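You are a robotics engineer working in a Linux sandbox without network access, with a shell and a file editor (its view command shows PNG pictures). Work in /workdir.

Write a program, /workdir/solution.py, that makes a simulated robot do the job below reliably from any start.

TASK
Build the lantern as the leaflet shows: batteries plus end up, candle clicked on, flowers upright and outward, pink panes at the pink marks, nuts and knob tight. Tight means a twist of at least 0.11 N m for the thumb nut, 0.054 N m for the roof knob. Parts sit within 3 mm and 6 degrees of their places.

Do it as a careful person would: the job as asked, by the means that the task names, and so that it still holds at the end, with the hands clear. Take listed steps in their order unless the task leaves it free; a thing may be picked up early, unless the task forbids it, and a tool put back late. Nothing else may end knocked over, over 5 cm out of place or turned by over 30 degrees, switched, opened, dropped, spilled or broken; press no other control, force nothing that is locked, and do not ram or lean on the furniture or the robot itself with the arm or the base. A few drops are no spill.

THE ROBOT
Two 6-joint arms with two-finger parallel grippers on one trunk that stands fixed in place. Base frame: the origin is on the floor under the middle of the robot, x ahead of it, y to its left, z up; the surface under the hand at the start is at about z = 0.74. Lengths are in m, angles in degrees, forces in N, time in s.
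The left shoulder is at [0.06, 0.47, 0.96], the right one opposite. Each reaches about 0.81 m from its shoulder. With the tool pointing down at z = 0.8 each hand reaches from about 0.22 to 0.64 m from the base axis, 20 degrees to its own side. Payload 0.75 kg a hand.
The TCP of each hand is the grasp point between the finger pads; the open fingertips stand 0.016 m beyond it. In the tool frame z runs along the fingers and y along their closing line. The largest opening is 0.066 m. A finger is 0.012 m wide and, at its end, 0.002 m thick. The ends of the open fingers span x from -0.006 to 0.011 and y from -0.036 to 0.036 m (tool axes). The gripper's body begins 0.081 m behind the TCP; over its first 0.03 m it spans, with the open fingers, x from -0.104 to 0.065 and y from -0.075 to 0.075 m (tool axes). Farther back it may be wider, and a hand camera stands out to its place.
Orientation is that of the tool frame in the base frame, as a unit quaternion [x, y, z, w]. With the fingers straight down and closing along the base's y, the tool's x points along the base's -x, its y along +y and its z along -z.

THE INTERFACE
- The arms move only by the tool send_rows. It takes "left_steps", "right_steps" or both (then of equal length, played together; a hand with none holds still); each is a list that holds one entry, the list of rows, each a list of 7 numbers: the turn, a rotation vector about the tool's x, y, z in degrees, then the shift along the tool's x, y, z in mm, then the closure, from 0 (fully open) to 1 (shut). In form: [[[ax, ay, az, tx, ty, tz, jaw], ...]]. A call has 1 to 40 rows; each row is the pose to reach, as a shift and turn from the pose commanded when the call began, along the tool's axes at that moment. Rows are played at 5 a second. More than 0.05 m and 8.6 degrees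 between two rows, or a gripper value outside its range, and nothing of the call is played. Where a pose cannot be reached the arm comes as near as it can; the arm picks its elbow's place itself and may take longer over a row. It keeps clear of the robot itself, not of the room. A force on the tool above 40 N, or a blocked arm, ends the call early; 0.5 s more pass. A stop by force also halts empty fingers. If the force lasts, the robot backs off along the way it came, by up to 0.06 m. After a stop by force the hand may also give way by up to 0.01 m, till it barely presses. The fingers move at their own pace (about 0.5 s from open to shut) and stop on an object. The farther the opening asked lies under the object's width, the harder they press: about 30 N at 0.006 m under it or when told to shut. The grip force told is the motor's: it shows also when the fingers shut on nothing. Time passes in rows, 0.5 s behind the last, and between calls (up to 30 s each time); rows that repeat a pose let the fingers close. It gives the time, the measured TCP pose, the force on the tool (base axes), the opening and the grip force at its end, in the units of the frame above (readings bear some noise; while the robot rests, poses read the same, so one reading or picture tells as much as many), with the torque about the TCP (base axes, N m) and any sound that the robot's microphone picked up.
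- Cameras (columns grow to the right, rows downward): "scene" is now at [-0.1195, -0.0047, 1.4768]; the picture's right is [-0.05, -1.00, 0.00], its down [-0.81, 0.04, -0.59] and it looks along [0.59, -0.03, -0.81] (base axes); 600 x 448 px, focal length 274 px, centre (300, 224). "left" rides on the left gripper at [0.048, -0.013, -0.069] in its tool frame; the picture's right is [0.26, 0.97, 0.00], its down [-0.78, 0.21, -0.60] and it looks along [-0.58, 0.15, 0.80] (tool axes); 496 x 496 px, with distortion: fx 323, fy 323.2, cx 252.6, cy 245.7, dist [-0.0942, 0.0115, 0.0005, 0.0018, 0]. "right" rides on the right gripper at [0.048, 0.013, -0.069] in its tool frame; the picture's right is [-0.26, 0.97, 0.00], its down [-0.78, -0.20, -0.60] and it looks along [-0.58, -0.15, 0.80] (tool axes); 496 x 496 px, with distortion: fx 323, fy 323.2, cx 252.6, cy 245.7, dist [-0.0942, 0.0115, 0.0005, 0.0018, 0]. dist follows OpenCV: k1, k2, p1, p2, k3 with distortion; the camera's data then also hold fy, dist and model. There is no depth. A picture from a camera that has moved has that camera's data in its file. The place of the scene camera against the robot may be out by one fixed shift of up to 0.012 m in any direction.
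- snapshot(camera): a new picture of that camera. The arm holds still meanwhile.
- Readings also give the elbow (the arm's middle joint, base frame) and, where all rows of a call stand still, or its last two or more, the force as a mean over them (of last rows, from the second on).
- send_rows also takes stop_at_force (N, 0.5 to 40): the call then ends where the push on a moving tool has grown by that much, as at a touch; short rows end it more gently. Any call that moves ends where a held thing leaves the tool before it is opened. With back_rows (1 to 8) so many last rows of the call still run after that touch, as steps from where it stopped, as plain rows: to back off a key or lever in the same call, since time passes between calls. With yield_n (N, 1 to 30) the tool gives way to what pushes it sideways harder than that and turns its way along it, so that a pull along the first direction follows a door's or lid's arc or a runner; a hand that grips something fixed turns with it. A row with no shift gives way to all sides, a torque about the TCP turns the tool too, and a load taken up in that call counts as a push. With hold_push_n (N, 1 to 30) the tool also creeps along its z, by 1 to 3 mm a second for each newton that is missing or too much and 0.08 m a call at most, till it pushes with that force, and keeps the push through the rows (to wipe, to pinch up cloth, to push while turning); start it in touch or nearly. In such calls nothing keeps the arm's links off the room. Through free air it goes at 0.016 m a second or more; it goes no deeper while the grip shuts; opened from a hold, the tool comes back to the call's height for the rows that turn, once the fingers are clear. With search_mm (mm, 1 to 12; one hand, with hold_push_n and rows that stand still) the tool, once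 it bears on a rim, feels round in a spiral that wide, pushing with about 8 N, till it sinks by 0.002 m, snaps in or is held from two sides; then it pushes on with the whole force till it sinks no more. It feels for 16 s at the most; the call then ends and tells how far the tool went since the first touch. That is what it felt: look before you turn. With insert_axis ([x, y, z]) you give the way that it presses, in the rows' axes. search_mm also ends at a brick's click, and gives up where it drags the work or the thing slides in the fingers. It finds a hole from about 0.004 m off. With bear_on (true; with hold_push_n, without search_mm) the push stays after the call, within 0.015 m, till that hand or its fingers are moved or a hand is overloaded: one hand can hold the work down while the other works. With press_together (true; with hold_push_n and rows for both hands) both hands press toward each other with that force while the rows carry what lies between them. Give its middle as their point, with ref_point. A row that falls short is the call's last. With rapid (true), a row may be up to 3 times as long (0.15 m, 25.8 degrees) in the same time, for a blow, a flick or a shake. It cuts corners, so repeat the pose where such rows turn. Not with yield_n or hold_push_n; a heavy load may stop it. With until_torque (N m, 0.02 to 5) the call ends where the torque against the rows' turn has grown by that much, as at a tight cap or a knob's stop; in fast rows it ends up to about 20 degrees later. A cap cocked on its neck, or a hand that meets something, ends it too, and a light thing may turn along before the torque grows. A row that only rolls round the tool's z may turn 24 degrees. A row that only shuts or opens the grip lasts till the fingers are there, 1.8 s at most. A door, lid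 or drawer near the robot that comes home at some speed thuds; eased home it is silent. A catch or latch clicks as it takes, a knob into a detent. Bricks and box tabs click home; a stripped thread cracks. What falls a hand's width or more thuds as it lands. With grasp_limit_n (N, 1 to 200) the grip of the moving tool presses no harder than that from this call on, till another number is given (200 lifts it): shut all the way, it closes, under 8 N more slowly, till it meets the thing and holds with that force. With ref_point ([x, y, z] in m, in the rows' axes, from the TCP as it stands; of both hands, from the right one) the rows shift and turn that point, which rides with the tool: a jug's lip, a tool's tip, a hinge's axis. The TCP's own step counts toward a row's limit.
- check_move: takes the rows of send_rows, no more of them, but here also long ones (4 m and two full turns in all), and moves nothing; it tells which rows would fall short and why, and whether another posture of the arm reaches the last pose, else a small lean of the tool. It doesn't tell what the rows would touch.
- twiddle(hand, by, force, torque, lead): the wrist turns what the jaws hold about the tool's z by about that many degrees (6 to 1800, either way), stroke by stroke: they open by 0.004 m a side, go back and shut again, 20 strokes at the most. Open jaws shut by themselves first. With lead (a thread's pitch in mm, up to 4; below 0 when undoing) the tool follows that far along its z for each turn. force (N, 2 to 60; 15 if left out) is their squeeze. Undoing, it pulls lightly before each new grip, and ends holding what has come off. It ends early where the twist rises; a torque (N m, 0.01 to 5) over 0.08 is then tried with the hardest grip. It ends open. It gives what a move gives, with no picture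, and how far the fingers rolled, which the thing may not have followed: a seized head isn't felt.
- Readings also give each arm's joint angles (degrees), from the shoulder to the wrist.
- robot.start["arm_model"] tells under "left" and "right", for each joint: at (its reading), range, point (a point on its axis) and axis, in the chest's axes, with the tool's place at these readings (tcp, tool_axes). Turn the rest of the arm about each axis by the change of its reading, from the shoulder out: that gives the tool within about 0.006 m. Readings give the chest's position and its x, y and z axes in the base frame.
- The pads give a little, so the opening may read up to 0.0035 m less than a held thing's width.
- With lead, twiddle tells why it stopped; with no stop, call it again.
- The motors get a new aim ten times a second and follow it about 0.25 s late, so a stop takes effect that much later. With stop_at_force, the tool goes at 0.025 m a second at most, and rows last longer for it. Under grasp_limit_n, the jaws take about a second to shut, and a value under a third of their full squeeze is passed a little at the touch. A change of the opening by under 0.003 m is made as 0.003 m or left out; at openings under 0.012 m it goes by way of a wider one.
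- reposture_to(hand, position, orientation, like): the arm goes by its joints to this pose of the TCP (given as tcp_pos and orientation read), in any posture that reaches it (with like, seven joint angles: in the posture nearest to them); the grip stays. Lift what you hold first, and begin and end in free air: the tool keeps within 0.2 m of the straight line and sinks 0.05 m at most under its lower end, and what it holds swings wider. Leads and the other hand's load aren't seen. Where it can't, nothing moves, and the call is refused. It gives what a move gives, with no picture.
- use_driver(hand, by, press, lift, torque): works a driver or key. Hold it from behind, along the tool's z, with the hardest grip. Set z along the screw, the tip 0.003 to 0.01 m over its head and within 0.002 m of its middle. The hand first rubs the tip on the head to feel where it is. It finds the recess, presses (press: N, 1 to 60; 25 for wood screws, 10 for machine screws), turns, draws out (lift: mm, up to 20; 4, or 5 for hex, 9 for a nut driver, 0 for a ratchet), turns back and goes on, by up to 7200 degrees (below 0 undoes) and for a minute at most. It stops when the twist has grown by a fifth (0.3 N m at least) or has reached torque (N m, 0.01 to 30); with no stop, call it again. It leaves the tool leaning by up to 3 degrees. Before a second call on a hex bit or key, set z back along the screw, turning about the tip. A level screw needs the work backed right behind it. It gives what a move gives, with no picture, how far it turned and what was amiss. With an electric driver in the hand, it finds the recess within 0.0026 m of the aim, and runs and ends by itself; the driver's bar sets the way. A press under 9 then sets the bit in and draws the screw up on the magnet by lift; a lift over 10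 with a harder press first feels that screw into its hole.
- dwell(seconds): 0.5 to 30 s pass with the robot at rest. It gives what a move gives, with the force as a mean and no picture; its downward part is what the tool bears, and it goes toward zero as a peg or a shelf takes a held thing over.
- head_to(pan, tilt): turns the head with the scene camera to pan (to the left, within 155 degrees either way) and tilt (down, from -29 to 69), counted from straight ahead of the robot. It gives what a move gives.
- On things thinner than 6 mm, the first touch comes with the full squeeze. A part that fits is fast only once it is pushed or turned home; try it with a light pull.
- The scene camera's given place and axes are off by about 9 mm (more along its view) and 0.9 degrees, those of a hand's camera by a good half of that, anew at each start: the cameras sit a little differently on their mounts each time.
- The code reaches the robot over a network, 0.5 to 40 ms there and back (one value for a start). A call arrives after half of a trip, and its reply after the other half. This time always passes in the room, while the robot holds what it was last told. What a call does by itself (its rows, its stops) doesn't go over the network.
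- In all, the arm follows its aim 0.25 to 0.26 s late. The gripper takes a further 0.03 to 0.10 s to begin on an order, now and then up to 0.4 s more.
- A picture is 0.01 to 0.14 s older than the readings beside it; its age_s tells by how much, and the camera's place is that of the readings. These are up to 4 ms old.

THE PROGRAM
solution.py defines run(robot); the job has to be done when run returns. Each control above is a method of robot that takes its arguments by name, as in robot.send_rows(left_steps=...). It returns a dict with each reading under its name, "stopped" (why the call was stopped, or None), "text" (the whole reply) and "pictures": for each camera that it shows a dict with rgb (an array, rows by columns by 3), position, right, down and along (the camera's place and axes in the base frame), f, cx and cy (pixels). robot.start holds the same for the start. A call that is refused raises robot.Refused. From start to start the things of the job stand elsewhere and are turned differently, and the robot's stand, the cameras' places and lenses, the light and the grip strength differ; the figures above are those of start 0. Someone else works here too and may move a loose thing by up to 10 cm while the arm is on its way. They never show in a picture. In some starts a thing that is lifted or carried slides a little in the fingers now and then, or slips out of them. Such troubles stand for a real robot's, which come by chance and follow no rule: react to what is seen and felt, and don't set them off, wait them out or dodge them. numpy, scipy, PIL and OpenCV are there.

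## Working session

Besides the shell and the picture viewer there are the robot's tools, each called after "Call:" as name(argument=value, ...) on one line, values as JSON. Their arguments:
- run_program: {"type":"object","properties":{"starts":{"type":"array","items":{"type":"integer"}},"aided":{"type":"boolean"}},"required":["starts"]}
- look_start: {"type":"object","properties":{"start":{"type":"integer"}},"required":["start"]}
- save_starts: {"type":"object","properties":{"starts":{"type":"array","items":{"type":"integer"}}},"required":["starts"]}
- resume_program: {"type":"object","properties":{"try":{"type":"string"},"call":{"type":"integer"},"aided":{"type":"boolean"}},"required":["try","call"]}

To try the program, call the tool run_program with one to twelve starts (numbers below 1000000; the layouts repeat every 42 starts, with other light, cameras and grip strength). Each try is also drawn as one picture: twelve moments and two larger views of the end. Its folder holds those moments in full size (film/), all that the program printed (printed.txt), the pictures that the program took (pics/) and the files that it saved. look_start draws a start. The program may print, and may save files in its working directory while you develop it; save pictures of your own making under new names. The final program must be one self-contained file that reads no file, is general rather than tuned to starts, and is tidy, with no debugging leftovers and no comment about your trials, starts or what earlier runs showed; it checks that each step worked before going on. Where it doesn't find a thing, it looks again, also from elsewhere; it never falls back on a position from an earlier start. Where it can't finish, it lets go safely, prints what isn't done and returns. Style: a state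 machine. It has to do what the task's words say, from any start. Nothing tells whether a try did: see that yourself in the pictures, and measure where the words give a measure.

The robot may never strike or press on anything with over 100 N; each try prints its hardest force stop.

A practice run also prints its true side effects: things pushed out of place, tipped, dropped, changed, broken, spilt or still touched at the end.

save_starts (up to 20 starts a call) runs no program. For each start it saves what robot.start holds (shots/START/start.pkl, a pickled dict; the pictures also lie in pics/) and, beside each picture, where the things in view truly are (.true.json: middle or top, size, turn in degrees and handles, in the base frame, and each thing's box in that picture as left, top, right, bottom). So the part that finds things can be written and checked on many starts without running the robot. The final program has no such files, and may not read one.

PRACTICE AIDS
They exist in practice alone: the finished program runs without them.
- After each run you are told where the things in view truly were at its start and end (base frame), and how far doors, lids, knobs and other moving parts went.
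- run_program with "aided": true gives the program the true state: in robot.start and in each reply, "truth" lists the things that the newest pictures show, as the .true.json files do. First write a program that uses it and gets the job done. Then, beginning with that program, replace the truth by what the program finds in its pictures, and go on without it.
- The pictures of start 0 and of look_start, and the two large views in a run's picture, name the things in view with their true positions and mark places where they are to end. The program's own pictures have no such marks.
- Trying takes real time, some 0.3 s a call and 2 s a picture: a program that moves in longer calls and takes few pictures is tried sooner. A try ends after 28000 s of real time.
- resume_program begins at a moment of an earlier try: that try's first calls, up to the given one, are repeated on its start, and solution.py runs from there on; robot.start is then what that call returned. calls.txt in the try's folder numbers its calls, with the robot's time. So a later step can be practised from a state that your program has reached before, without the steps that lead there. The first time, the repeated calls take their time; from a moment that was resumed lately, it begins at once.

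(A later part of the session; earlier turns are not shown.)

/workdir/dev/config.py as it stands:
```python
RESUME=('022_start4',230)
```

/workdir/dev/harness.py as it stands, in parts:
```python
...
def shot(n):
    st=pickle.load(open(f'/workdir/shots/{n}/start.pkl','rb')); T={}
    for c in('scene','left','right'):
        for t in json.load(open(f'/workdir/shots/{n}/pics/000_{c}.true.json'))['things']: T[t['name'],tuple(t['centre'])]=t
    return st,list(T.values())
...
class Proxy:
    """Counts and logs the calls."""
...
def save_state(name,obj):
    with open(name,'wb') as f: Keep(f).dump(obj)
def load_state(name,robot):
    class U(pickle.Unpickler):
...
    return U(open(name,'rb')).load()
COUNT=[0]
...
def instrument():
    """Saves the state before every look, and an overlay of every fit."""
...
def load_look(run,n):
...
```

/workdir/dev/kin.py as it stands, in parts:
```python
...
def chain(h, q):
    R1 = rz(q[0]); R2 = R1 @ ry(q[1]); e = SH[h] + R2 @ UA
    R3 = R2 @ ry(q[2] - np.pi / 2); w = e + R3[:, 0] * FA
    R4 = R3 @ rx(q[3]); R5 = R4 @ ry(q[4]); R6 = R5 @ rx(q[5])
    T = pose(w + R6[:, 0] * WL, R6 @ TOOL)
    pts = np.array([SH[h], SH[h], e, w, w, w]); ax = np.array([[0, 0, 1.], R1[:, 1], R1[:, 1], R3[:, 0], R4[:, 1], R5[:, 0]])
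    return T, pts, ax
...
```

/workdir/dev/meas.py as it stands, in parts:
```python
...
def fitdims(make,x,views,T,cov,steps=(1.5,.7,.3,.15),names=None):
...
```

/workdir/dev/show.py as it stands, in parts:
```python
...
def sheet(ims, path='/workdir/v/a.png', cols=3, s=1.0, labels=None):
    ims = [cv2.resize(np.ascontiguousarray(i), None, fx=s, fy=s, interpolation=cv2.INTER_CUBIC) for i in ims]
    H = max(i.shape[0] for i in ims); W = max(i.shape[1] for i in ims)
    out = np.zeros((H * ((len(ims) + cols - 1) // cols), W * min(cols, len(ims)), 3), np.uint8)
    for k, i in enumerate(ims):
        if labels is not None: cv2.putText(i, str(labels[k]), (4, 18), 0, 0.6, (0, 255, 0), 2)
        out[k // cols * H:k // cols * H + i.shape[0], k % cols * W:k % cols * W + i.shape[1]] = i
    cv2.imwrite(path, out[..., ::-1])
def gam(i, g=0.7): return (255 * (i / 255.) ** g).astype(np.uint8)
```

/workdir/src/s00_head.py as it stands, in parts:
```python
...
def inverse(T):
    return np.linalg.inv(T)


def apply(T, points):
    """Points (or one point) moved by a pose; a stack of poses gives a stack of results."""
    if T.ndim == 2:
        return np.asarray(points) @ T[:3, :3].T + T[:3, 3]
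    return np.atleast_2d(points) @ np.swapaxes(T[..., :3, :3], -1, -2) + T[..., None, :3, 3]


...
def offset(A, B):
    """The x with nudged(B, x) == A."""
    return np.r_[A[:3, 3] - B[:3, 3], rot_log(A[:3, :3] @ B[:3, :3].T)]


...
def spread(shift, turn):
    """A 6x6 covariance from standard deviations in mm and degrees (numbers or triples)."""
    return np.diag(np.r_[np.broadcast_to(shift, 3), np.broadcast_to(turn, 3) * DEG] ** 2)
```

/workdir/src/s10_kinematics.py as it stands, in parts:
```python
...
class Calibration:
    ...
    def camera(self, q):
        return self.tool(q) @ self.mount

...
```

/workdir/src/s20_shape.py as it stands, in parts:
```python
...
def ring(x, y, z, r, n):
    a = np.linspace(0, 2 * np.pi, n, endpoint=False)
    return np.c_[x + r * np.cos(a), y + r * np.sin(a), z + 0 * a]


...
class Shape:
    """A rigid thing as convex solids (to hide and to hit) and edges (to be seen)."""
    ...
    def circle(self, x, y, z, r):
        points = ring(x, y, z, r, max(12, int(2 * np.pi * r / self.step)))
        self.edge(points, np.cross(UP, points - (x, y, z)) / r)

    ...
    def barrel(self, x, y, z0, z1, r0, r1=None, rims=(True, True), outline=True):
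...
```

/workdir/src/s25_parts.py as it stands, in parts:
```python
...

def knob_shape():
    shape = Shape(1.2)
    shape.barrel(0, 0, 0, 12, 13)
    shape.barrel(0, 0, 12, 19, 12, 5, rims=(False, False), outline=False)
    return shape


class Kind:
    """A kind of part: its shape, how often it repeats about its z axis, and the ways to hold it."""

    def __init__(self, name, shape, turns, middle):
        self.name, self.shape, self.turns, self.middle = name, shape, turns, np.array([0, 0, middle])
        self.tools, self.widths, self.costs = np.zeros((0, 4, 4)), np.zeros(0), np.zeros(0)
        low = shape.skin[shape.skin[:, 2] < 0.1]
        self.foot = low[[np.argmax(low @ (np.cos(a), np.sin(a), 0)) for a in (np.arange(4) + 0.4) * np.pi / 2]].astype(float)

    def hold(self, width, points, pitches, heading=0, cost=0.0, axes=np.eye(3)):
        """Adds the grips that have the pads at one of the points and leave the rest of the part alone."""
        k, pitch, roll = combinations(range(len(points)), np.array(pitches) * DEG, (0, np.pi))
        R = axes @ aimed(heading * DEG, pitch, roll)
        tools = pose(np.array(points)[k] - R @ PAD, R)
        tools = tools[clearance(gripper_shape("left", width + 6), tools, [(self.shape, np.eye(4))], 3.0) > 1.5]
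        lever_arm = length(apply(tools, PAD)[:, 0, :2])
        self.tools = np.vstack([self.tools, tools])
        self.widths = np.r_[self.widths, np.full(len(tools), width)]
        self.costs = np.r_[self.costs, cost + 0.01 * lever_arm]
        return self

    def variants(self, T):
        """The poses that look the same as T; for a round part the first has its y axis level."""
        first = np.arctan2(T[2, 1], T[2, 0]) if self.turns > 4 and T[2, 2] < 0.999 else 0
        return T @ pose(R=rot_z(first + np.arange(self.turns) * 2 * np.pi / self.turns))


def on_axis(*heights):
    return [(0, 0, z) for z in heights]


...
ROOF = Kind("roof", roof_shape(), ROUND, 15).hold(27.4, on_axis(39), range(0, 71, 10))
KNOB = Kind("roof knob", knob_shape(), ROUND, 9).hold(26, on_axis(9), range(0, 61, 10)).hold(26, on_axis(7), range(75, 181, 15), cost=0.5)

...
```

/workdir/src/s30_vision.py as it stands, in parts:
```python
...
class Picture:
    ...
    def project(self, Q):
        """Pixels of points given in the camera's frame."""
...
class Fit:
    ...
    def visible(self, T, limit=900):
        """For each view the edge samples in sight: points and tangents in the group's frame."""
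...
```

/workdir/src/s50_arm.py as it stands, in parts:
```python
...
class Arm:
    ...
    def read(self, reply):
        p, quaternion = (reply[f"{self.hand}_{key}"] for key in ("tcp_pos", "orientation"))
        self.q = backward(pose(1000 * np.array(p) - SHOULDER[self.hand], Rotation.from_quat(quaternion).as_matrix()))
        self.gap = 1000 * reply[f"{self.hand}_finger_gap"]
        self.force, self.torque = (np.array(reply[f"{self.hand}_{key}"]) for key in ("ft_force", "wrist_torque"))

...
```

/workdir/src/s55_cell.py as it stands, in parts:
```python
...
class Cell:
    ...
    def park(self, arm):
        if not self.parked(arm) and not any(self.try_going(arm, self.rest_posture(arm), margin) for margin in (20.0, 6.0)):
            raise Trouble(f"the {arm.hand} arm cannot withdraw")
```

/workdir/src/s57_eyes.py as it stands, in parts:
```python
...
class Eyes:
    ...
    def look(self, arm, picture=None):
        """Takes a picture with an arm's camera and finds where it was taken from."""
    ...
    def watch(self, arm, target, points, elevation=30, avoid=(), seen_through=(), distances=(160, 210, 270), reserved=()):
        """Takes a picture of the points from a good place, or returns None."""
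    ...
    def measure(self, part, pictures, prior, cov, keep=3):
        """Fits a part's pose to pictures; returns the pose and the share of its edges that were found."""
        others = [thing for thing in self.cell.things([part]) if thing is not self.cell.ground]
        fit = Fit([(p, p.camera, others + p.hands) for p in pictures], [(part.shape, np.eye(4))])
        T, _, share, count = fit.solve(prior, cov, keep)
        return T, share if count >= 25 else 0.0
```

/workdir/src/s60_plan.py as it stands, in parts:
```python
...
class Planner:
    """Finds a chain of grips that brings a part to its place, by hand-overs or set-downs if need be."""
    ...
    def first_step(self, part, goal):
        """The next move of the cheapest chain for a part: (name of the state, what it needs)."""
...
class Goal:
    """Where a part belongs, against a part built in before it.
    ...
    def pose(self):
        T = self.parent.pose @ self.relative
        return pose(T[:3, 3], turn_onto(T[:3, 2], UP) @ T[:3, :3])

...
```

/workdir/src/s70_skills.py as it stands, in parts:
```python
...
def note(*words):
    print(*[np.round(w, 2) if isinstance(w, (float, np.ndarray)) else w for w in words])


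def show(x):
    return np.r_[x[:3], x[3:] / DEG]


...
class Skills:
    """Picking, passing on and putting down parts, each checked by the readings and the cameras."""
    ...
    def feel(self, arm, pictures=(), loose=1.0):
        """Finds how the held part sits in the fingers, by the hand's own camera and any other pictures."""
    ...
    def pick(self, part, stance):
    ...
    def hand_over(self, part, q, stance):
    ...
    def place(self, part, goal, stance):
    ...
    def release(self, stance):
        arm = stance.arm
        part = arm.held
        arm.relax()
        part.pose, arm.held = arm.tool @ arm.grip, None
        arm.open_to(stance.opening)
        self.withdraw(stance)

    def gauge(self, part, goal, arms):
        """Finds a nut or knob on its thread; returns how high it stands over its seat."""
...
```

```bash
cd /workdir; cat solution.py; cat dev/harness.py; cat dev/sol_seq2.py; cat dev/fits.py dev/show.py; ls runs/029_start4/ck*; tail -30 runs/029_start4/printed.txt
```

```text
import sys; sys.path.insert(0, '/workdir/dev')
from harness import *
def run(robot):
    robot=Proxy(robot,931); instrument()
    cell,eyes,J,kit=load_state(f'/workdir/runs/028_start4/ck931.pkl',robot)
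    pl=Planner(cell); sk=Skills(cell,eyes,pl)
    try:
      while J:
        save_state(f'ck{robot.n}.pkl',(cell,eyes,J,kit))
        goal=J.pop(0); kind=goal.kind
        part=min([p for p in cell.parts if p.kind is kind and not p.built],key=lambda p:p.pose[0,3])
        while not part.built:
            state,x=pl.first_step(part,goal); note(kind.name,state,'call',robot.n,'fit',COUNT[0],pl.chain[0])
            if state=='pick': sk.pick(part,x)
            elif state=='hand_over': sk.hand_over(part,*x)
            else:
                sk.place(part,goal,x)
                sk.release(x); part.built=True
                if kind is NUT: sk.screw(part,goal)
                else:
                    pics=[eyes.look(a) for a in cell.arms[::1 if x.arm.hand=='right' else -1]]
                    part.pose,s=eyes.measure(part,pics,goal.pose,spread((1,1,3),1.5)); note('  seated',s,show(offset(part.pose,goal.pose)),'base',show(offset(cell.base.pose,np.eye(4)))[[0,1,5]])
      save_state(f'ck{robot.n}.pkl',(cell,eyes,J,kit))
    finally: pickle.dump(robot.log,open('log.pkl','wb'))
import sys; sys.path.insert(0,'/workdir/src')
from s70_skills import *
import pickle,time
np.set_printoptions(precision=2,suppress=True,linewidth=200)
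KINDS={'battery holder':HOLDER,'battery':BATTERY,'corner post':POST,'pink flower pane':PANES[0],'blue flower pane':PANES[1],'top frame':FRAME,'lantern roof':ROOF,'candle':CANDLE,'thumb nut':NUT,'roof knob':KNOB}
def kit_of(truth):
    fr=[t for t in truth if t['name']=='top frame'][0]['centre']; return np.array([fr[0]*1e3+90,fr[1]*1e3-300,751.])
def true_pose(t,kit):
    R=rot_z(t['yaw']*DEG+np.pi/2)
    if t['tilt']>60: R=R@rot_y(np.pi/2)
    return pose(np.array(t['centre'])*1e3-kit-R[:,2]*t['size'][2]*500,R)
def P(t,kit): return Part(KINDS[t['name']],true_pose(t,kit))
from show import sheet,gam
def overlay(p,C,group,hide=(),s=2,col=(255,0,0),im=None,g=0.65,rad=12):
    if im is None: im=cv2.resize(gam(p.rgb,g),None,fx=s,fy=s,interpolation=cv2.INTER_CUBIC)
    for shape,T in group:
        Pts,D=Fit([(p,C,list(hide))],[(shape,np.eye(4))]).visible(T,3000)[0]
        for u in p.project(apply(inverse(C)@T,Pts)): cv2.circle(im,tuple(np.int32((u*s+(s-1)/2)*16)),rad,col,-1,16,4)
    return im
import json
def shot(n):
    st=pickle.load(open(f'/workdir/shots/{n}/start.pkl','rb')); T={}
    for c in('scene','left','right'):
        for t in json.load(open(f'/workdir/shots/{n}/pics/000_{c}.true.json'))['things']: T[t['name'],tuple(t['centre'])]=t
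    return st,list(T.values())
class Rb: pass
class Proxy:
    """Counts and logs the calls."""
    def __init__(s,robot,n=0): s.r,s.n,s.start,s.Refused,s.truth,s.log=robot,n,robot.start,robot.Refused,{},[]
    def __getattr__(s,name):
        f=getattr(s.r,name)
        def g(**k):
            r=f(**k); s.n+=1
            if r.get('truth'): s.truth=r['truth']
            if name=='check_move':
                if 'short' in r['text']: print('   ?? call',s.n,r['text'][:10],r['text'][r['text'].find('(row'):][:90])
            elif name!='snapshot':
                s.log.append((s.n,name,{a:b for a,b in r.items() if a not in('pictures','truth')},k))
                if r.get('stopped'): print('   !! call',s.n,'stopped:',r['stopped'])
                for l in r['text'].split('\n'):
                    if 'out of reach' in l or 'sound' in l.lower() or 'heard' in l.lower(): print('   !! call',s.n,l)
            return r
        return g
class Keep(pickle.Pickler):
    def persistent_id(s,o):
        if isinstance(o,Proxy): return 'robot'
        for n,k in KINDS.items():
            if o is k: return 'k'+n
            if o is k.shape: return 's'+n
        if o is BASE: return 'B'
        if o is BASE.shape: return 'b'
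        if isinstance(o,dict) and 'pictures' in o: return 'reply'
def save_state(name,obj):
    with open(name,'wb') as f: Keep(f).dump(obj)
def load_state(name,robot):
    class U(pickle.Unpickler):
        def persistent_load(s,i): return robot if i=='robot' else BASE if i=='B' else BASE.shape if i=='b' else {} if i=='reply' else KINDS[i[1:]] if i[0]=='k' else KINDS[i[1:]].shape
    return U(open(name,'rb')).load()
COUNT=[0]
def dump_fit(pictures,T,part,tag):
    """Saves crops of the pictures with the fitted outline."""
    ims=[]
    for p in pictures:
        Q=apply(inverse(p.camera),apply(T,part.kind.middle)); uv=p.project(Q); r=min(260,max(35,length(part.shape.skin-part.kind.middle).max()*1.3)*p.focal[0]/max(Q[2],20)); px=400; s=px/(2*r)
        uv=np.clip(uv,min(r,248),max(496-r,248))
        M=np.array([[s,0,px/2-s*uv[0]],[0,s,px/2-s*uv[1]]]); im=cv2.warpAffine(gam(p.rgb,.6),M,(px,px),flags=cv2.INTER_CUBIC)
        Pts,D=Fit([(p,p.camera,p.hands)],[(part.shape,np.eye(4))]).visible(T,500)[0]
        for u in p.project(apply(inverse(p.camera)@T,Pts)): cv2.circle(im,tuple(np.int32((M@[*u,1])*16)),12,(255,0,0),-1,16,4)
        cv2.putText(im,f'{COUNT[0]} {tag}',(4,16),0,.5,(0,255,0),1); ims.append(im)
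    cv2.imwrite(f'fit{COUNT[0]:03d}.jpg',np.hstack(ims)[...,::-1]); COUNT[0]+=1
def instrument():
    """Saves the state before every look, and an overlay of every fit."""
    look,measure=Eyes.look,Eyes.measure
    def look2(self,arm,picture=None):
        picture=picture or self.cell.snapshot(arm.hand)
        d=dict(rgb=cv2.imencode('.png',picture.rgb)[1],f=picture.focal[0],fy=picture.focal[1],cx=picture.centre[0],cy=picture.centre[1],dist=picture.dist,position=picture.told[:3,3]/1000,right=picture.told[:3,0],down=picture.told[:3,1],along=picture.told[:3,2])
        save_state(f'look{self.cell.robot.n:04d}{arm.hand[0]}.pkl',(self,arm,d))
        return look(self,arm,picture)
    def measure2(self,part,pictures,*a,**k):
        T,s=measure(self,part,pictures,*a,**k); dump_fit(pictures,T,part,f'{s:.2f} c{self.cell.robot.n}'); return T,s
    Eyes.look,Eyes.measure=look2,measure2
import glob
def rundir(r): return sorted(glob.glob(f'/workdir/runs/{r}*'))[-1]
def load_look(run,n):
    eyes,arm,d=load_state(glob.glob(f'{rundir(run)}/look{n:04d}?.pkl')[0],None); d['rgb']=cv2.imdecode(d['rgb'],1); return eyes,arm,Picture(d)
import sys; sys.path.insert(0, '/workdir/dev')
from harness import *
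from config import *
def jobs(cell):
    B=cell.base; one=lambda k:[p for p in cell.parts if p.kind is k][0]
    J=[Goal(HOLDER,B,pose((0,0,POCKET)),6)]+[Goal(BATTERY,one(HOLDER),pose((0,y,9.4)),36.4,24) for y in(-BORE,BORE)]+[Goal(CANDLE,one(HOLDER),pose((0,0,9.3)),50)]
    J+=[Goal(POST,B,pose((x,y,POCKET)),ROD_TOP-POCKET) for x,y in RODS]
    J+=[Goal(PANES[k%2],B,pose(rot_z(k*np.pi/2)@(-50,0,DECK),rot_z(k*np.pi/2)),114,12,hover=28) for k in(2,1,3,0)]
    J+=[Goal(FRAME,B,pose((0,0,POCKET+120)),17)]
    return J
def run(robot):
    robot=Proxy(robot,RESUME[1] if RESUME else 0)
    instrument()
    if RESUME:
        cell,eyes,J,kit=load_state(f'/workdir/runs/{RESUME[0]}/ck{RESUME[1]}.pkl',robot)
        J=jobs(cell)[-len(J):]
    else:
        kit=kit_of(robot.start['truth']); cell=Cell(robot,pose(kit+[4,-5,0])); cell.parts+=[P(t,kit) for t in robot.start['truth']]; eyes=Eyes(cell)
        for a in cell.arms: eyes.look(a,Picture(robot.start['pictures'][a.hand]))
        for a in cell.arms: a.repose(cell.rest_posture(a))
        for a in cell.arms:
            avoid=[]
            for e in (70,45,35):
                p=eyes.watch(a,(-30,0,30.),eyes.base_marks(),e,avoid,distances=(260,300)); avoid.append((0,0,30)-p.camera[:3,3]); note('cal',a.hand,p.shares)
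            cell.park(a)
        J=jobs(cell)
    pl=Planner(cell); sk=Skills(cell,eyes,pl)
    try:
      while J:
        save_state(f'ck{robot.n}.pkl',(cell,eyes,J,kit))
        goal=J.pop(0); kind=goal.kind
        part=min([p for p in cell.parts if p.kind is kind and not p.built],key=lambda p:p.pose[0,3])
        while not part.built:
            state,x=pl.first_step(part,goal); note(kind.name,state,'call',robot.n,'fit',COUNT[0],pl.chain[0])
            if state=='pick': sk.pick(part,x)
            elif state=='hand_over': sk.hand_over(part,*x)
            else:
                sk.place(part,goal,x)
                if kind is CANDLE: sk.click(x.arm)
                sk.release(x); part.built=True; part.pose=goal.pose
                pics=[eyes.look(a) for a in cell.arms[::1 if x.arm.hand=='right' else -1]]
                part.pose,s=eyes.measure(part,pics,goal.pose,spread((1,1,3),1.5)); note('  seated',s,show(offset(part.pose,goal.pose)),'base',show(offset(cell.base.pose,np.eye(4)))[[0,1,5]])
                note('  truth',[(np.array(t['centre'])*1e3-kit,t['tilt']) for t in robot.truth if KINDS.get(t['name']) is kind and length(np.array(t['centre'])*1e3-kit-part.middle)<15])
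      save_state(f'ck{robot.n}.pkl',(cell,eyes,J,kit))
    finally: pickle.dump(robot.log,open('log.pkl','wb'))
import sys,cv2,glob,numpy as np
from show import sheet
run=sorted(glob.glob('/workdir/runs/'+sys.argv[1]+'*'))[-1]; ims=[]
for n in sys.argv[2:]:
    im=cv2.imread(f'{run}/fit{int(n):03d}.jpg')[...,::-1]; ims+=[im[:,k:k+400] for k in range(0,im.shape[1],400)]
sheet(ims,cols=3 if len(ims)<10 and len(ims)!=4 else 4 if len(ims)!=4 else 2,s=1 if len(ims)<10 else .8)
import pickle, cv2, numpy as np, sys
def sheet(ims, path='/workdir/v/a.png', cols=3, s=1.0, labels=None):
    ims = [cv2.resize(np.ascontiguousarray(i), None, fx=s, fy=s, interpolation=cv2.INTER_CUBIC) for i in ims]
    H = max(i.shape[0] for i in ims); W = max(i.shape[1] for i in ims)
    out = np.zeros((H * ((len(ims) + cols - 1) // cols), W * min(cols, len(ims)), 3), np.uint8)
    for k, i in enumerate(ims):
        if labels is not None: cv2.putText(i, str(labels[k]), (4, 18), 0, 0.6, (0, 255, 0), 2)
        out[k // cols * H:k // cols * H + i.shape[0], k % cols * W:k % cols * W + i.shape[1]] = i
    cv2.imwrite(path, out[..., ::-1])
def gam(i, g=0.7): return (255 * (i / 255.) ** g).astype(np.uint8)
runs/029_start4/ck1091.pkl
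runs/029_start4/ck1300.pkl
runs/029_start4/ck1331.pkl
runs/029_start4/ck931.pkl
  height 4.92 [-0.28 -0.27] [7.   6.68 1.11]
  height 4.31 [-0.64 -0.19] [7.71 5.5  1.09]
  height 3.56 [-0.79 -0.21] [7.97 4.23 1.04]
  height 2.83 [-0.84 -0.16] [8.41 3.18 1.05]
  height 1.89 [-0.28 -0.33] [9.05 0.75 0.32]
  height 1.32 [-0.88 -0.19] [ 9.94 -0.85  0.48]
  height 0.55 [-0.76 -0.15] [10.34 -1.97  0.78]
  height 0.53 [-0.57  0.2 ] [11.07 -2.2   1.22]
  height 0.55 [-0.52  0.12] [11.88 -2.72  1.93]
    twist 0.15 -0.06 [12.22 -3.32  2.44] [172.0]
    twist 0.08 -0.06 [12.11 -3.38  2.43] [171.0]
    twist 0.1 -0.06 [12.11 -3.32  2.4 ] [171.0]
    twist 0.12 -0.06 [12.11 -3.19  2.29] [171.0]
    twist -0.0 -0.06 [12.11 -3.19  2.26] [171.0]
    twist 0.11 -0.06 [12.02 -3.42  2.14] [171.0]
    twist 0.14 -0.06 [12.   -3.37  2.09] [170.0]
    twist 0.17 -0.06 [11.99 -3.36  2.04] [167.0]
    twist 0.23 -0.06 [11.98 -3.34  2.04] [165.0]
roof pick call 1300 fit 31 0.43
  before grasp 0.75 [ 0.84 -0.23  0.77 -0.38  0.08  0.  ]
  approach miss [ 0.49 -1.07 -0.11]
  gap 26.4 of 27.4
  in hand 0.59 [ 0.35  0.45 -0.07 -0.23 -0.43 -0.33] [{False: 0.7, True: None}] [12.02 -3.64  2.18]
roof place call 1310 fit 33 0.27
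  in hand 0.58 [ 0.12 -0.52  0.34 -0.02 -0.1   0.04] [{False: 0.9, True: 0.88}, {False: 0.76, True: 0.57}] [11.94 -3.65  2.24]
  hover miss [-0.77  0.1  -0.91] [ 1.24 -0.47  0.  ]
  entered [ 1.03 -0.85 -1.21]
  entered [-0.33  0.61 -5.04]
  down [ 0.46 -0.09  0.3 ]
  seated 0.7 [ 0.04  0.05  0.08 -0.17 -0.16  0.  ] base [12.09 -3.71  2.4 ]
```

View /workdir/start0/pics/000_scene.png

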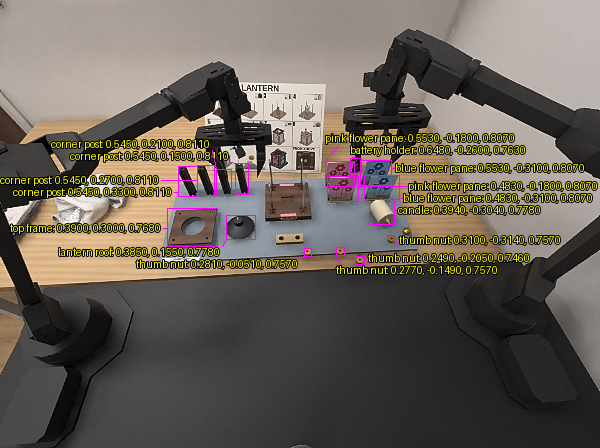

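```bash
cd /workdir; ls v pics | head -60; ls runs/029_start4 | grep -v look | grep -v '^fit'; python3 -c "
import sys; sys.path.insert(0,'dev')
from harness import *
for n in (0,4):
    st,T=shot(n)
    for t in T: print(n,t)
    print(st.keys())
"
```

```text
pics:

v:
a.png
b.png
c.png
calls.txt
ck1091.pkl
ck1300.pkl
ck1331.pkl
ck931.pkl
film
film.png
log.pkl
pics
printed.txt
solution.py
0 {'name': 'battery holder', 'centre': [0.648, -0.26, 0.763], 'size': [0.054, 0.054, 0.046], 'yaw': 127.0, 'tilt': 0, 'foot_top_z': [0.74, 0.786], 'box': [248, 290, 275, 327]}
0 {'name': 'corner post', 'centre': [0.545, 0.15, 0.811], 'size': [0.022, 0.022, 0.12], 'yaw': -90.0, 'tilt': 0, 'foot_top_z': [0.751, 0.871], 'box': [503, 199, 525, 226]}
0 {'name': 'corner post', 'centre': [0.545, 0.21, 0.811], 'size': [0.022, 0.022, 0.12], 'yaw': -90.0, 'tilt': 0, 'foot_top_z': [0.751, 0.871]}
0 {'name': 'corner post', 'centre': [0.545, 0.27, 0.811], 'size': [0.022, 0.022, 0.12], 'yaw': -90.0, 'tilt': 0, 'foot_top_z': [0.751, 0.871]}
0 {'name': 'corner post', 'centre': [0.545, 0.33, 0.811], 'size': [0.022, 0.022, 0.12], 'yaw': -90.0, 'tilt': 0, 'foot_top_z': [0.751, 0.871]}
0 {'name': 'pink flower pane', 'centre': [0.553, -0.18, 0.807], 'size': [0.087, 0.003, 0.113], 'yaw': -90.0, 'tilt': 2, 'foot_top_z': [0.751, 0.864], 'box': [271, 255, 339, 308]}
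0 {'name': 'blue flower pane', 'centre': [0.553, -0.31, 0.807], 'size': [0.087, 0.003, 0.113], 'yaw': -90.0, 'tilt': 2, 'foot_top_z': [0.751, 0.864], 'box': [181, 263, 246, 323]}
0 {'name': 'pink flower pane', 'centre': [0.483, -0.18, 0.807], 'size': [0.087, 0.003, 0.113], 'yaw': -90.0, 'tilt': 2, 'foot_top_z': [0.751, 0.864], 'box': [260, 209, 333, 267]}
0 {'name': 'blue flower pane', 'centre': [0.483, -0.31, 0.807], 'size': [0.087, 0.003, 0.113], 'yaw': -90.0, 'tilt': 2, 'foot_top_z': [0.751, 0.864], 'box': [161, 228, 234, 286]}
0 {'name': 'top frame', 'centre': [0.39, 0.3, 0.768], 'size': [0.132, 0.132, 0.006], 'yaw': -90.0, 'tilt': 0, 'foot_top_z': [0.765, 0.771]}
0 {'name': 'lantern roof', 'centre': [0.385, 0.155, 0.778], 'size': [0.092, 0.092, 0.055], 'yaw': -90.0, 'tilt': 0, 'foot_top_z': [0.751, 0.806], 'box': [499, 71, 522, 134]}
0 {'name': 'candle', 'centre': [0.394, -0.304, 0.778], 'size': [0.054, 0.054, 0.085], 'yaw': -74.0, 'tilt': 90, 'foot_top_z': [0.742, 0.814], 'box': [159, 160, 221, 225]}
0 {'name': 'thumb nut', 'centre': [0.281, -0.051, 0.757], 'size': [0.023, 0.023, 0.012], 'yaw': -53.0, 'tilt': 0, 'foot_top_z': [0.751, 0.763], 'box': [358, 28, 382, 52]}
0 {'name': 'thumb nut', 'centre': [0.277, -0.149, 0.757], 'size': [0.023, 0.023, 0.012], 'yaw': -68.0, 'tilt': 0, 'foot_top_z': [0.751, 0.763], 'box': [272, 47, 293, 69]}
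0 {'name': 'thumb nut', 'centre': [0.249, -0.205, 0.746], 'size': [0.023, 0.023, 0.012], 'yaw': 11.0, 'tilt': 0, 'foot_top_z': [0.74, 0.752], 'box': [219, 34, 239, 56]}
0 {'name': 'thumb nut', 'centre': [0.31, -0.314, 0.757], 'size': [0.023, 0.023, 0.012], 'yaw': 146.0, 'tilt': 0, 'foot_top_z': [0.751, 0.763], 'box': [149, 113, 169, 133]}
dict_keys(['stopped', 'text', 't', 'left_tcp_pos', 'left_orientation', 'left_ft_force', 'left_wrist_torque', 'left_finger_gap', 'left_grasp_force', 'left_joint angles', 'left_elbow', 'right_tcp_pos', 'right_orientation', 'right_ft_force', 'right_wrist_torque', 'right_finger_gap', 'right_grasp_force', 'right_joint angles', 'right_elbow', 'chest position', 'chest axes', 'head pan, tilt', 'pictures', 'arm_model'])
4 {'name': 'battery holder', 'centre': [0.405, -0.15, 0.774], 'size': [0.054, 0.054, 0.046], 'yaw': -90.0, 'tilt': 0, 'foot_top_z': [0.751, 0.797], 'box': [277, 107, 338, 165]}
4 {'name': 'battery', 'centre': [0.605, -0.13, 0.765], 'size': [0.014, 0.014, 0.05], 'yaw': 124.0, 'tilt': 0, 'foot_top_z': [0.74, 0.79]}
4 {'name': 'battery', 'centre': [0.415, -0.339, 0.776], 'size': [0.014, 0.014, 0.05], 'yaw': -174.0, 'tilt': 0, 'foot_top_z': [0.751, 0.801], 'box': [108, 185, 135, 219]}
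4 {'name': 'corner post', 'centre': [0.545, 0.15, 0.811], 'size': [0.022, 0.022, 0.12], 'yaw': -90.0, 'tilt': 0, 'foot_top_z': [0.751, 0.871]}
4 {'name': 'corner post', 'centre': [0.545, 0.21, 0.811], 'size': [0.022, 0.022, 0.12], 'yaw': -90.0, 'tilt': 0, 'foot_top_z': [0.751, 0.871]}
4 {'name': 'corner post', 'centre': [0.545, 0.27, 0.811], 'size': [0.022, 0.022, 0.12], 'yaw': -90.0, 'tilt': 0, 'foot_top_z': [0.751, 0.871]}
4 {'name': 'corner post', 'centre': [0.545, 0.33, 0.811], 'size': [0.022, 0.022, 0.12], 'yaw': -90.0, 'tilt': 0, 'foot_top_z': [0.751, 0.871]}
4 {'name': 'pink flower pane', 'centre': [0.553, -0.18, 0.807], 'size': [0.087, 0.003, 0.113], 'yaw': -90.0, 'tilt': 2, 'foot_top_z': [0.751, 0.864], 'box': [266, 265, 365, 337]}
4 {'name': 'blue flower pane', 'centre': [0.553, -0.31, 0.807], 'size': [0.087, 0.003, 0.113], 'yaw': -90.0, 'tilt': 2, 'foot_top_z': [0.751, 0.864], 'box': [147, 274, 232, 365]}
4 {'name': 'pink flower pane', 'centre': [0.483, -0.18, 0.807], 'size': [0.087, 0.003, 0.113], 'yaw': -90.0, 'tilt': 2, 'foot_top_z': [0.751, 0.864], 'box': [250, 201, 362, 284]}
4 {'name': 'blue flower pane', 'centre': [0.483, -0.31, 0.807], 'size': [0.087, 0.003, 0.113], 'yaw': -90.0, 'tilt': 2, 'foot_top_z': [0.751, 0.864], 'box': [143, 229, 215, 312]}
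4 {'name': 'top frame', 'centre': [0.39, 0.3, 0.768], 'size': [0.132, 0.132, 0.006], 'yaw': -90.0, 'tilt': 0, 'foot_top_z': [0.765, 0.771]}
4 {'name': 'lantern roof', 'centre': [0.312, 0.159, 0.778], 'size': [0.092, 0.092, 0.055], 'yaw': -95.0, 'tilt': 0, 'foot_top_z': [0.751, 0.806]}
4 {'name': 'candle', 'centre': [0.405, -0.245, 0.793], 'size': [0.054, 0.054, 0.085], 'yaw': 90.0, 'tilt': 0, 'foot_top_z': [0.751, 0.836], 'box': [176, 131, 241, 211]}
4 {'name': 'thumb nut', 'centre': [0.326, -0.091, 0.757], 'size': [0.023, 0.023, 0.012], 'yaw': -140.0, 'tilt': 0, 'foot_top_z': [0.751, 0.763], 'box': [343, 16, 374, 47]}
4 {'name': 'thumb nut', 'centre': [0.261, -0.213, 0.746], 'size': [0.023, 0.023, 0.012], 'yaw': 106.0, 'tilt': 0, 'foot_top_z': [0.74, 0.752], 'box': [182, -25, 212, 1]}
dict_keys(['stopped', 'text', 't', 'left_tcp_pos', 'left_orientation', 'left_ft_force', 'left_wrist_torque', 'left_finger_gap', 'left_grasp_force', 'left_joint angles', 'left_elbow', 'right_tcp_pos', 'right_orientation', 'right_ft_force', 'right_wrist_torque', 'right_finger_gap', 'right_grasp_force', 'right_joint angles', 'right_elbow', 'chest position', 'chest axes', 'head pan, tilt', 'pictures', 'arm_model'])
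```

```bash
cd /workdir; tail -3 runs/029_start4/calls.txt; cat > solution.py <<'E'
import sys; sys.path.insert(0, '/workdir/dev')
from harness import *
def run(robot):
    robot=Proxy(robot,1331); instrument()
    cell,eyes,J,kit=load_state(f'/workdir/runs/029_start4/ck1331.pkl',robot)
    pl=Planner(cell); sk=Skills(cell,eyes,pl)
    part=[p for p in cell.parts if p.kind is KNOB][0]
    L,R=cell.arms
    cell.park(L)
    avoid=[]
    for e in (80,45,25,12):
        p=eyes.watch(R,part.middle,apply(part.pose,ring(0,0,9,16,8)),e,avoid,[part],distances=(110,130,160)); avoid.append((part.middle-p.camera[:3,3])*(1,1,0)+1e-3)
        T,s=eyes.measure(part,[p],part.pose,spread(2,3)); note(robot.n,p.shares,s,show(offset(T,part.pose)))
    save_state(f'ck{robot.n}.pkl',(cell,eyes,J,kit))
    print([t for t in robot.truth if 'knob' in t['name']],kit)
E
```

```text
1329 2415.0 s send_rows
1330 2415.0 s snapshot
1331 2415.2 s snapshot
```

Call:
resume_program(try="029_start4", call=1331, aided=true)

```text
start 4: the program ran to its end; ended at 2434 s after 14 calls; force stops 0; side effects: none; picture: runs/030_start4/film.png
truly, at the start (base frame, m): battery holder middle [0.405, -0.15, 0.774], turned -90.0 degrees; battery middle [0.605, -0.13, 0.765], turned 124.0 degrees; battery middle [0.415, -0.339, 0.776], turned -174.0 degrees; corner post middle [0.545, 0.15, 0.811], turned -90.0 degrees; corner post middle [0.545, 0.21, 0.811], turned -90.0 degrees; corner post middle [0.545, 0.27, 0.811], turned -90.0 degrees; corner post middle [0.545, 0.33, 0.811], turned -90.0 degrees; pink flower pane middle [0.553, -0.18, 0.807], turned -90.0 degrees; blue flower pane middle [0.553, -0.31, 0.807], turned -90.0 degrees; pink flower pane middle [0.483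, -0.18, 0.807], turned -90.0 degrees; blue flower pane middle [0.483, -0.31, 0.807], turned -90.0 degrees; top frame middle [0.39, 0.3, 0.768], turned -90.0 degrees; lantern roof middle [0.312, 0.159, 0.778], turned -95.0 degrees; candle middle [0.405, -0.245, 0.793], turned 90.0 degrees; thumb nut middle [0.326, -0.091, 0.757], turned -140.0 degrees; thumb nut middle [0.261, -0.213, 0.746], turned 106.0 degrees
truly, at the end (base frame, m): corner post middle [0.44, 0.045, 0.827], turned -90.0 degrees; corner post middle [0.444, -0.056, 0.827], turned -87.0 degrees; pink flower pane middle [0.441, -0.005, 0.829], turned -87.0 degrees; top frame middle [0.492, -0.003, 0.89], turned 2.0 degrees; lantern roof middle [0.492, -0.003, 0.914], turned 2.0 degrees; thumb nut middle [0.444, -0.055, 0.899], turned -65.0 degrees; thumb nut middle [0.54, 0.048, 0.899], turned -53.0 degrees; thumb nut middle [0.543, -0.052, 0.899], turned 165.0 degrees; thumb nut middle [0.44, 0.045, 0.899], turned 31.0 degrees; roof knob middle [0.369, -0.314, 0.76], turned 110.0 degrees; lantern work board middle [0.435, 0.0, 0.754], turned -90.0 degrees; lantern base middle [0.492, -0.003, 0.828], turned -88.0 degrees
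1336 {False: None, True: None} 0.73 [ 1.77  0.04 -3.58  1.07 -1.15 -0.  ]
1339 {False: 0.7237998724920768, True: 0.4699063984417312} 0.57 [-1.72  3.12 -1.68  0.91 -0.14  0.02]
1342 {False: 0.7608755781297402, True: None} 0.64 [-2.22  1.44 -3.45  0.58  0.75  0.01]
1345 {False: None, True: None} 0.72 [-0.78 -0.94 -2.68 -0.97  0.39  0.02]
[{'name': 'roof knob', 'centre': [0.369, -0.314, 0.76], 'size': [0.026, 0.026, 0.018], 'yaw': 110.0, 'tilt': 0, 'foot_top_z': [0.751, 0.769]}] [480.   0. 751.]
```

```bash
cd /workdir/dev; cat meas.py; cat > t.py <<'E'
from harness import *
ims=[]
for n in (1336,1339,1342,1345):
    eyes,arm,p=load_look('030',n); eyes.look(arm,p)
    part=[q for q in eyes.cell.parts if q.kind is KNOB][0]
    Q=apply(inverse(p.camera),part.middle); uv=p.project(Q); r=28*323/Q[2]; px=500; s=px/2/r
    M=np.array([[s,0,px/2-s*uv[0]],[0,s,px/2-s*uv[1]]]); ims.append(cv2.warpAffine(gam(p.rgb,.7),M,(px,px),flags=cv2.INTER_CUBIC))
sheet(ims,cols=2)
E
python3 t.py
```

```text
from harness import *
kit,out,truth,_=pickle.load(open('../runs/012_start13/log.pkl','rb'))
cams=pickle.load(open('cams13.pkl','rb'))[1]
def pic(n):
    p=Picture(out[n][3]); p.camera=cams[n][2]; return p
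def crop(n,centre,half,group=(),px=480,g=0.6,col=(255,0,0)):
    p=pic(n); Q=apply(inverse(p.camera),centre); uv=p.project(Q); r=half*p.focal[0]/Q[2]; s=px/(2*r)
    M=np.array([[s,0,px/2-s*uv[0]],[0,s,px/2-s*uv[1]]])
    im=cv2.warpAffine(gam(p.rgb,g),M,(px,px),flags=cv2.INTER_CUBIC)
    for shape,T in group:
        Pts,D=Fit([(p,p.camera,[])],[(shape,np.eye(4))]).visible(T,3000)[0]
        for u in p.project(apply(inverse(p.camera)@T,Pts)): cv2.circle(im,tuple(np.int32((M@[*u,1])*16)),14,col,-1,16,4)
    return im
def side(n,T,half,zc,px=480,g=0.6,grid=10):
    """Picture resampled onto the plane through the part's axis that faces the camera."""
    p=pic(n); eye=apply(inverse(T),p.camera[:3,3]); u=unit(np.cross(UP,eye))
    a=np.linspace(-half,half,px); X,Z=np.meshgrid(a,zc-a)
    W=X[...,None]*u+Z[...,None]*UP
    uv=p.project(apply(inverse(p.camera)@T,W.reshape(-1,3))).reshape(px,px,2).astype(np.float32)
    im=cv2.remap(gam(p.rgb,g),uv[...,0],uv[...,1],cv2.INTER_CUBIC)
    for x in np.arange(-200,200,grid):
        for z in np.arange(-200,200,grid):
            if abs(x)<half and abs(z-zc)<half: cv2.drawMarker(im,(int((x+half)/2/half*(px-1)),int((zc+half-z)/2/half*(px-1))),(255,0,0) if x and z else (0,255,0),0,5)
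    return im
def fitdims(make,x,views,T,cov,steps=(1.5,.7,.3,.15),names=None):
    x=np.array(x,float); vs=[(p,p.camera,[]) for p in views]
    def score(x,T,it=(2,1.6)):
        f=Fit(vs,[(make(*x),np.eye(4))]); T2,_,sh,n=f.refine(T,T,cov,it); return sh,T2
    T=Fit(vs,[(make(*x),np.eye(4))]).solve(T,cov,8)[0]
    best,T=score(x,T)
    for st in steps:
        for rep in range(3):
            better=False
            for i in range(len(x)):
                for d in(st,-st,2*st,-2*st):
                    y=x.copy(); y[i]+=d; s,T2=score(y,T)
                    if s>best+1e-4: best,x,T=s,y,T2; better=True; break
            if not better: break
    print('dims',x.round(2),'share',round(best,2),'pose',T[:3,3],T[:3,2]); return x,T
```

View /workdir/v/a.png

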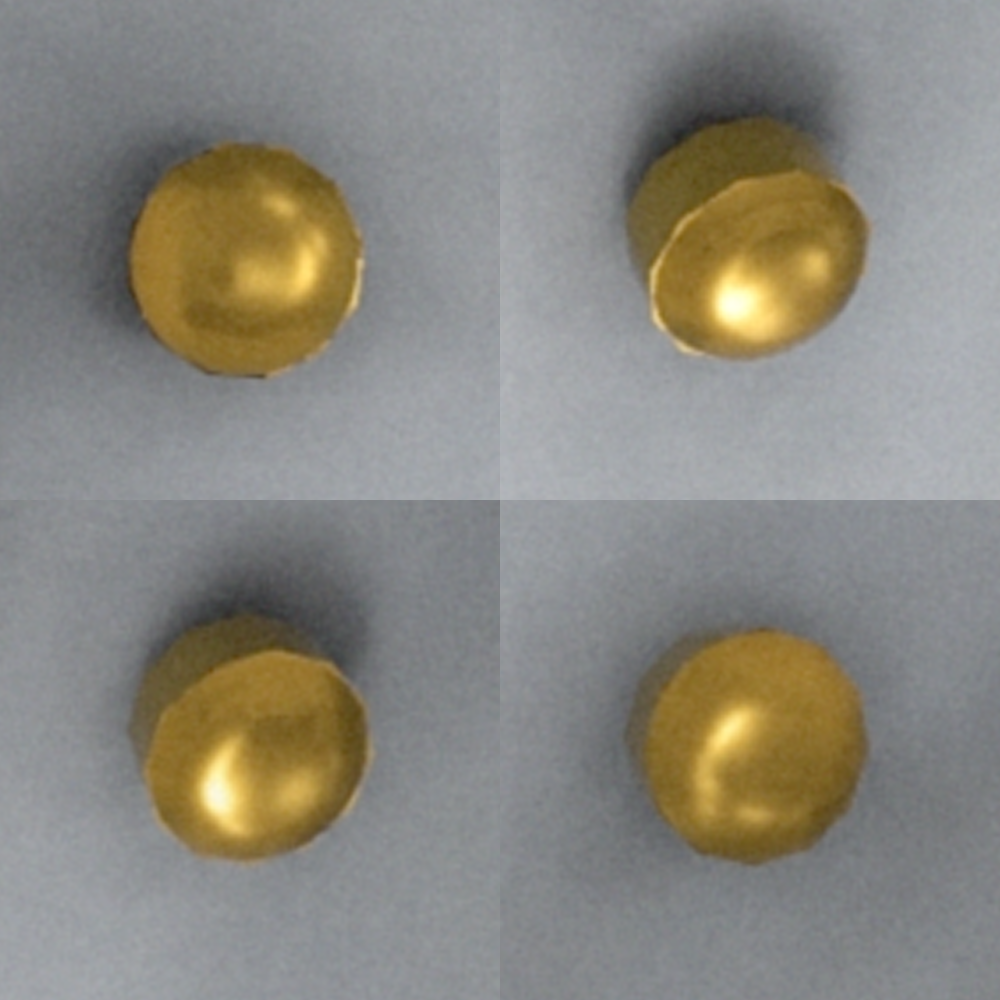

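```bash
cd /workdir/dev; cat > t.py <<'E'
from harness import *
import re
src=open('meas.py').read(); exec(src[src.index('def fitdims'):])
views=[]
for n in (1336,1339,1342,1345):
    eyes,arm,p=load_look('030',n); eyes.look(arm,p); views.append(p)
    part=[q for q in eyes.cell.parts if q.kind is KNOB][0]
    print(p.camera[:3,3]-part.middle)
print(part.pose)
def make(r,z0,z1):
    s=Shape(1.0); s.barrel(0,0,z0,z1,r); return s
for v in ([views[1]],[views[2]],views[1:3],views):
    x,T=fitdims(lambda r,h:make(r,0,h),(12.7,12),v,part.pose,spread((3,3,.3),.3))
ims=[]
for p in views:
    Q=apply(inverse(p.camera),part.middle); uv=p.project(Q); r=28*323/Q[2]; px=500; s=px/2/r
    M=np.array([[s,0,px/2-s*uv[0]],[0,s,px/2-s*uv[1]]]); im=cv2.warpAffine(gam(p.rgb,.7),M,(px,px),flags=cv2.INTER_CUBIC)
    sh=make(x[0],0,x[1]); sh.circle(0,0,18,1);sh.circle(0,0,16,8)
    Pts,D=Fit([(p,p.camera,[])],[(sh,np.eye(4))]).visible(T,3000)[0]
    for u in p.project(apply(inverse(p.camera)@T,Pts)): cv2.circle(im,tuple(np.int32((M@[*u,1])*16)),14,(255,0,0),-1,16,4)
    ims.append(im)
sheet(ims,cols=2)
E
python3 t.py
```

```text
[-13.35 -11.47 129.84]
[ 43.42 -79.21  93.08]
[ 55.4  -43.43 112.32]
[ 42.47  16.43 123.57]
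[[  -0.94    0.34    0.   -111.  ]
 [  -0.34   -0.94    0.   -314.  ]
 [   0.      0.      1.      0.  ]
 [   0.      0.      0.      1.  ]]
dims [12.85 11.6 ] share 0.58 pose [-112.12 -312.02   -0.1 ] [-0.   -0.01  1.  ]
dims [12.7 10.9] share 0.66 pose [-111.87 -313.6     0.12] [ 0.01 -0.    1.  ]
dims [12.55 12.9 ] share 0.53 pose [-110.9  -314.46    0.11] [ 0. -0.  1.]
dims [12.55 12.55] share 0.49 pose [-110.6  -314.41    0.5 ] [0. 0. 1.]
```

View /workdir/v/a.png

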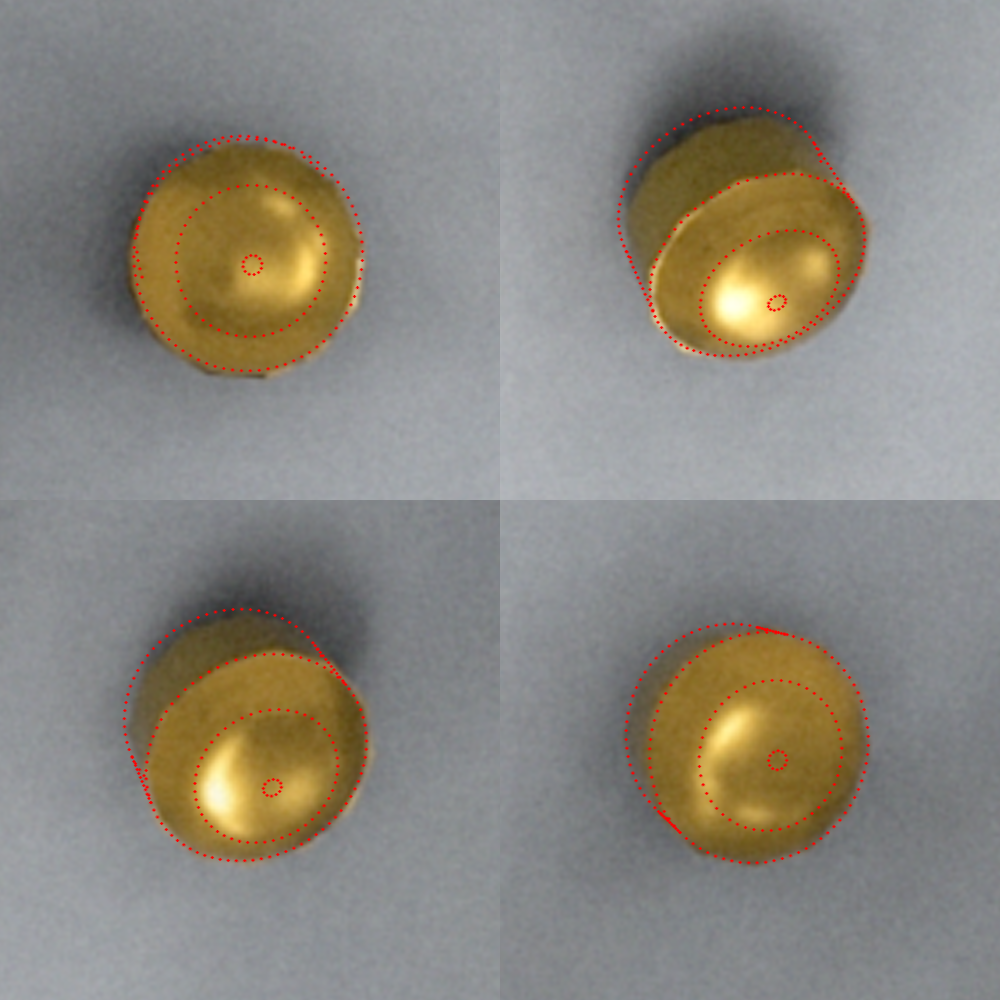

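```bash
cd /workdir; python3 - <<'E'
import re
s=open('src/s25_parts.py').read()
a=s.index('def knob_shape'); b=s.index('class Kind')
s=s[:a]+'''def knob_shape():
    shape = Shape(1.2)
    shape.barrel(0, 0, 0, 2.5, 7, rims=(True, False))
    shape.barrel(0, 0, 2.5, 12, 12.7)
    shape.barrel(0, 0, 12, 17.5, 11, 4, rims=(False, False), outline=False)
    shape.circle(0, 0, 0, 3)
    return shape


'''+s[b:]
s=s.replace('.hold(26, on_axis(9), range(0, 61, 10)).hold(26, on_axis(7), range(75, 181, 15), cost=0.5)','.hold(25.4, on_axis(10), range(0, 61, 10)).hold(25.4, on_axis(7), range(75, 181, 15), cost=0.5)')
open('src/s25_parts.py','w').write(s)
E
cat > solution.py <<'E'
import sys; sys.path.insert(0, '/workdir/dev')
from harness import *
def run(robot):
    robot=Proxy(robot,1345); instrument()
    cell,eyes,J,kit=load_state(f'/workdir/runs/030_start4/ck1345.pkl',robot)
    pl=Planner(cell); sk=Skills(cell,eyes,pl)
    part=[p for p in cell.parts if p.kind is KNOB][0]; roof=[p for p in cell.parts if p.kind is ROOF][0]
    goal=Goal(KNOB,roof,pose((0,0,45.6)),8.4,4.5,11)
    while not part.built:
        state,x=pl.first_step(part,goal); note(state,'call',robot.n,'fit',COUNT[0],pl.chain[0])
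        if state=='pick': sk.pick(part,x)
        elif state=='hand_over': sk.hand_over(part,*x)
        else:
            save_state(f'ck{robot.n}.pkl',(cell,eyes,J,kit))
            sk.place(part,goal,x); sk.feel(x.arm,[eyes.look(x.arm.partner)])
            sk.release(x); part.built=True
    note('height',sk.gauge(part,goal,cell.arms))
    save_state(f'ck{robot.n}.pkl',(cell,eyes,J,kit))
    print([t for t in robot.truth if 'roof' in t['name']],kit)
E
```

```text
(no output)
```

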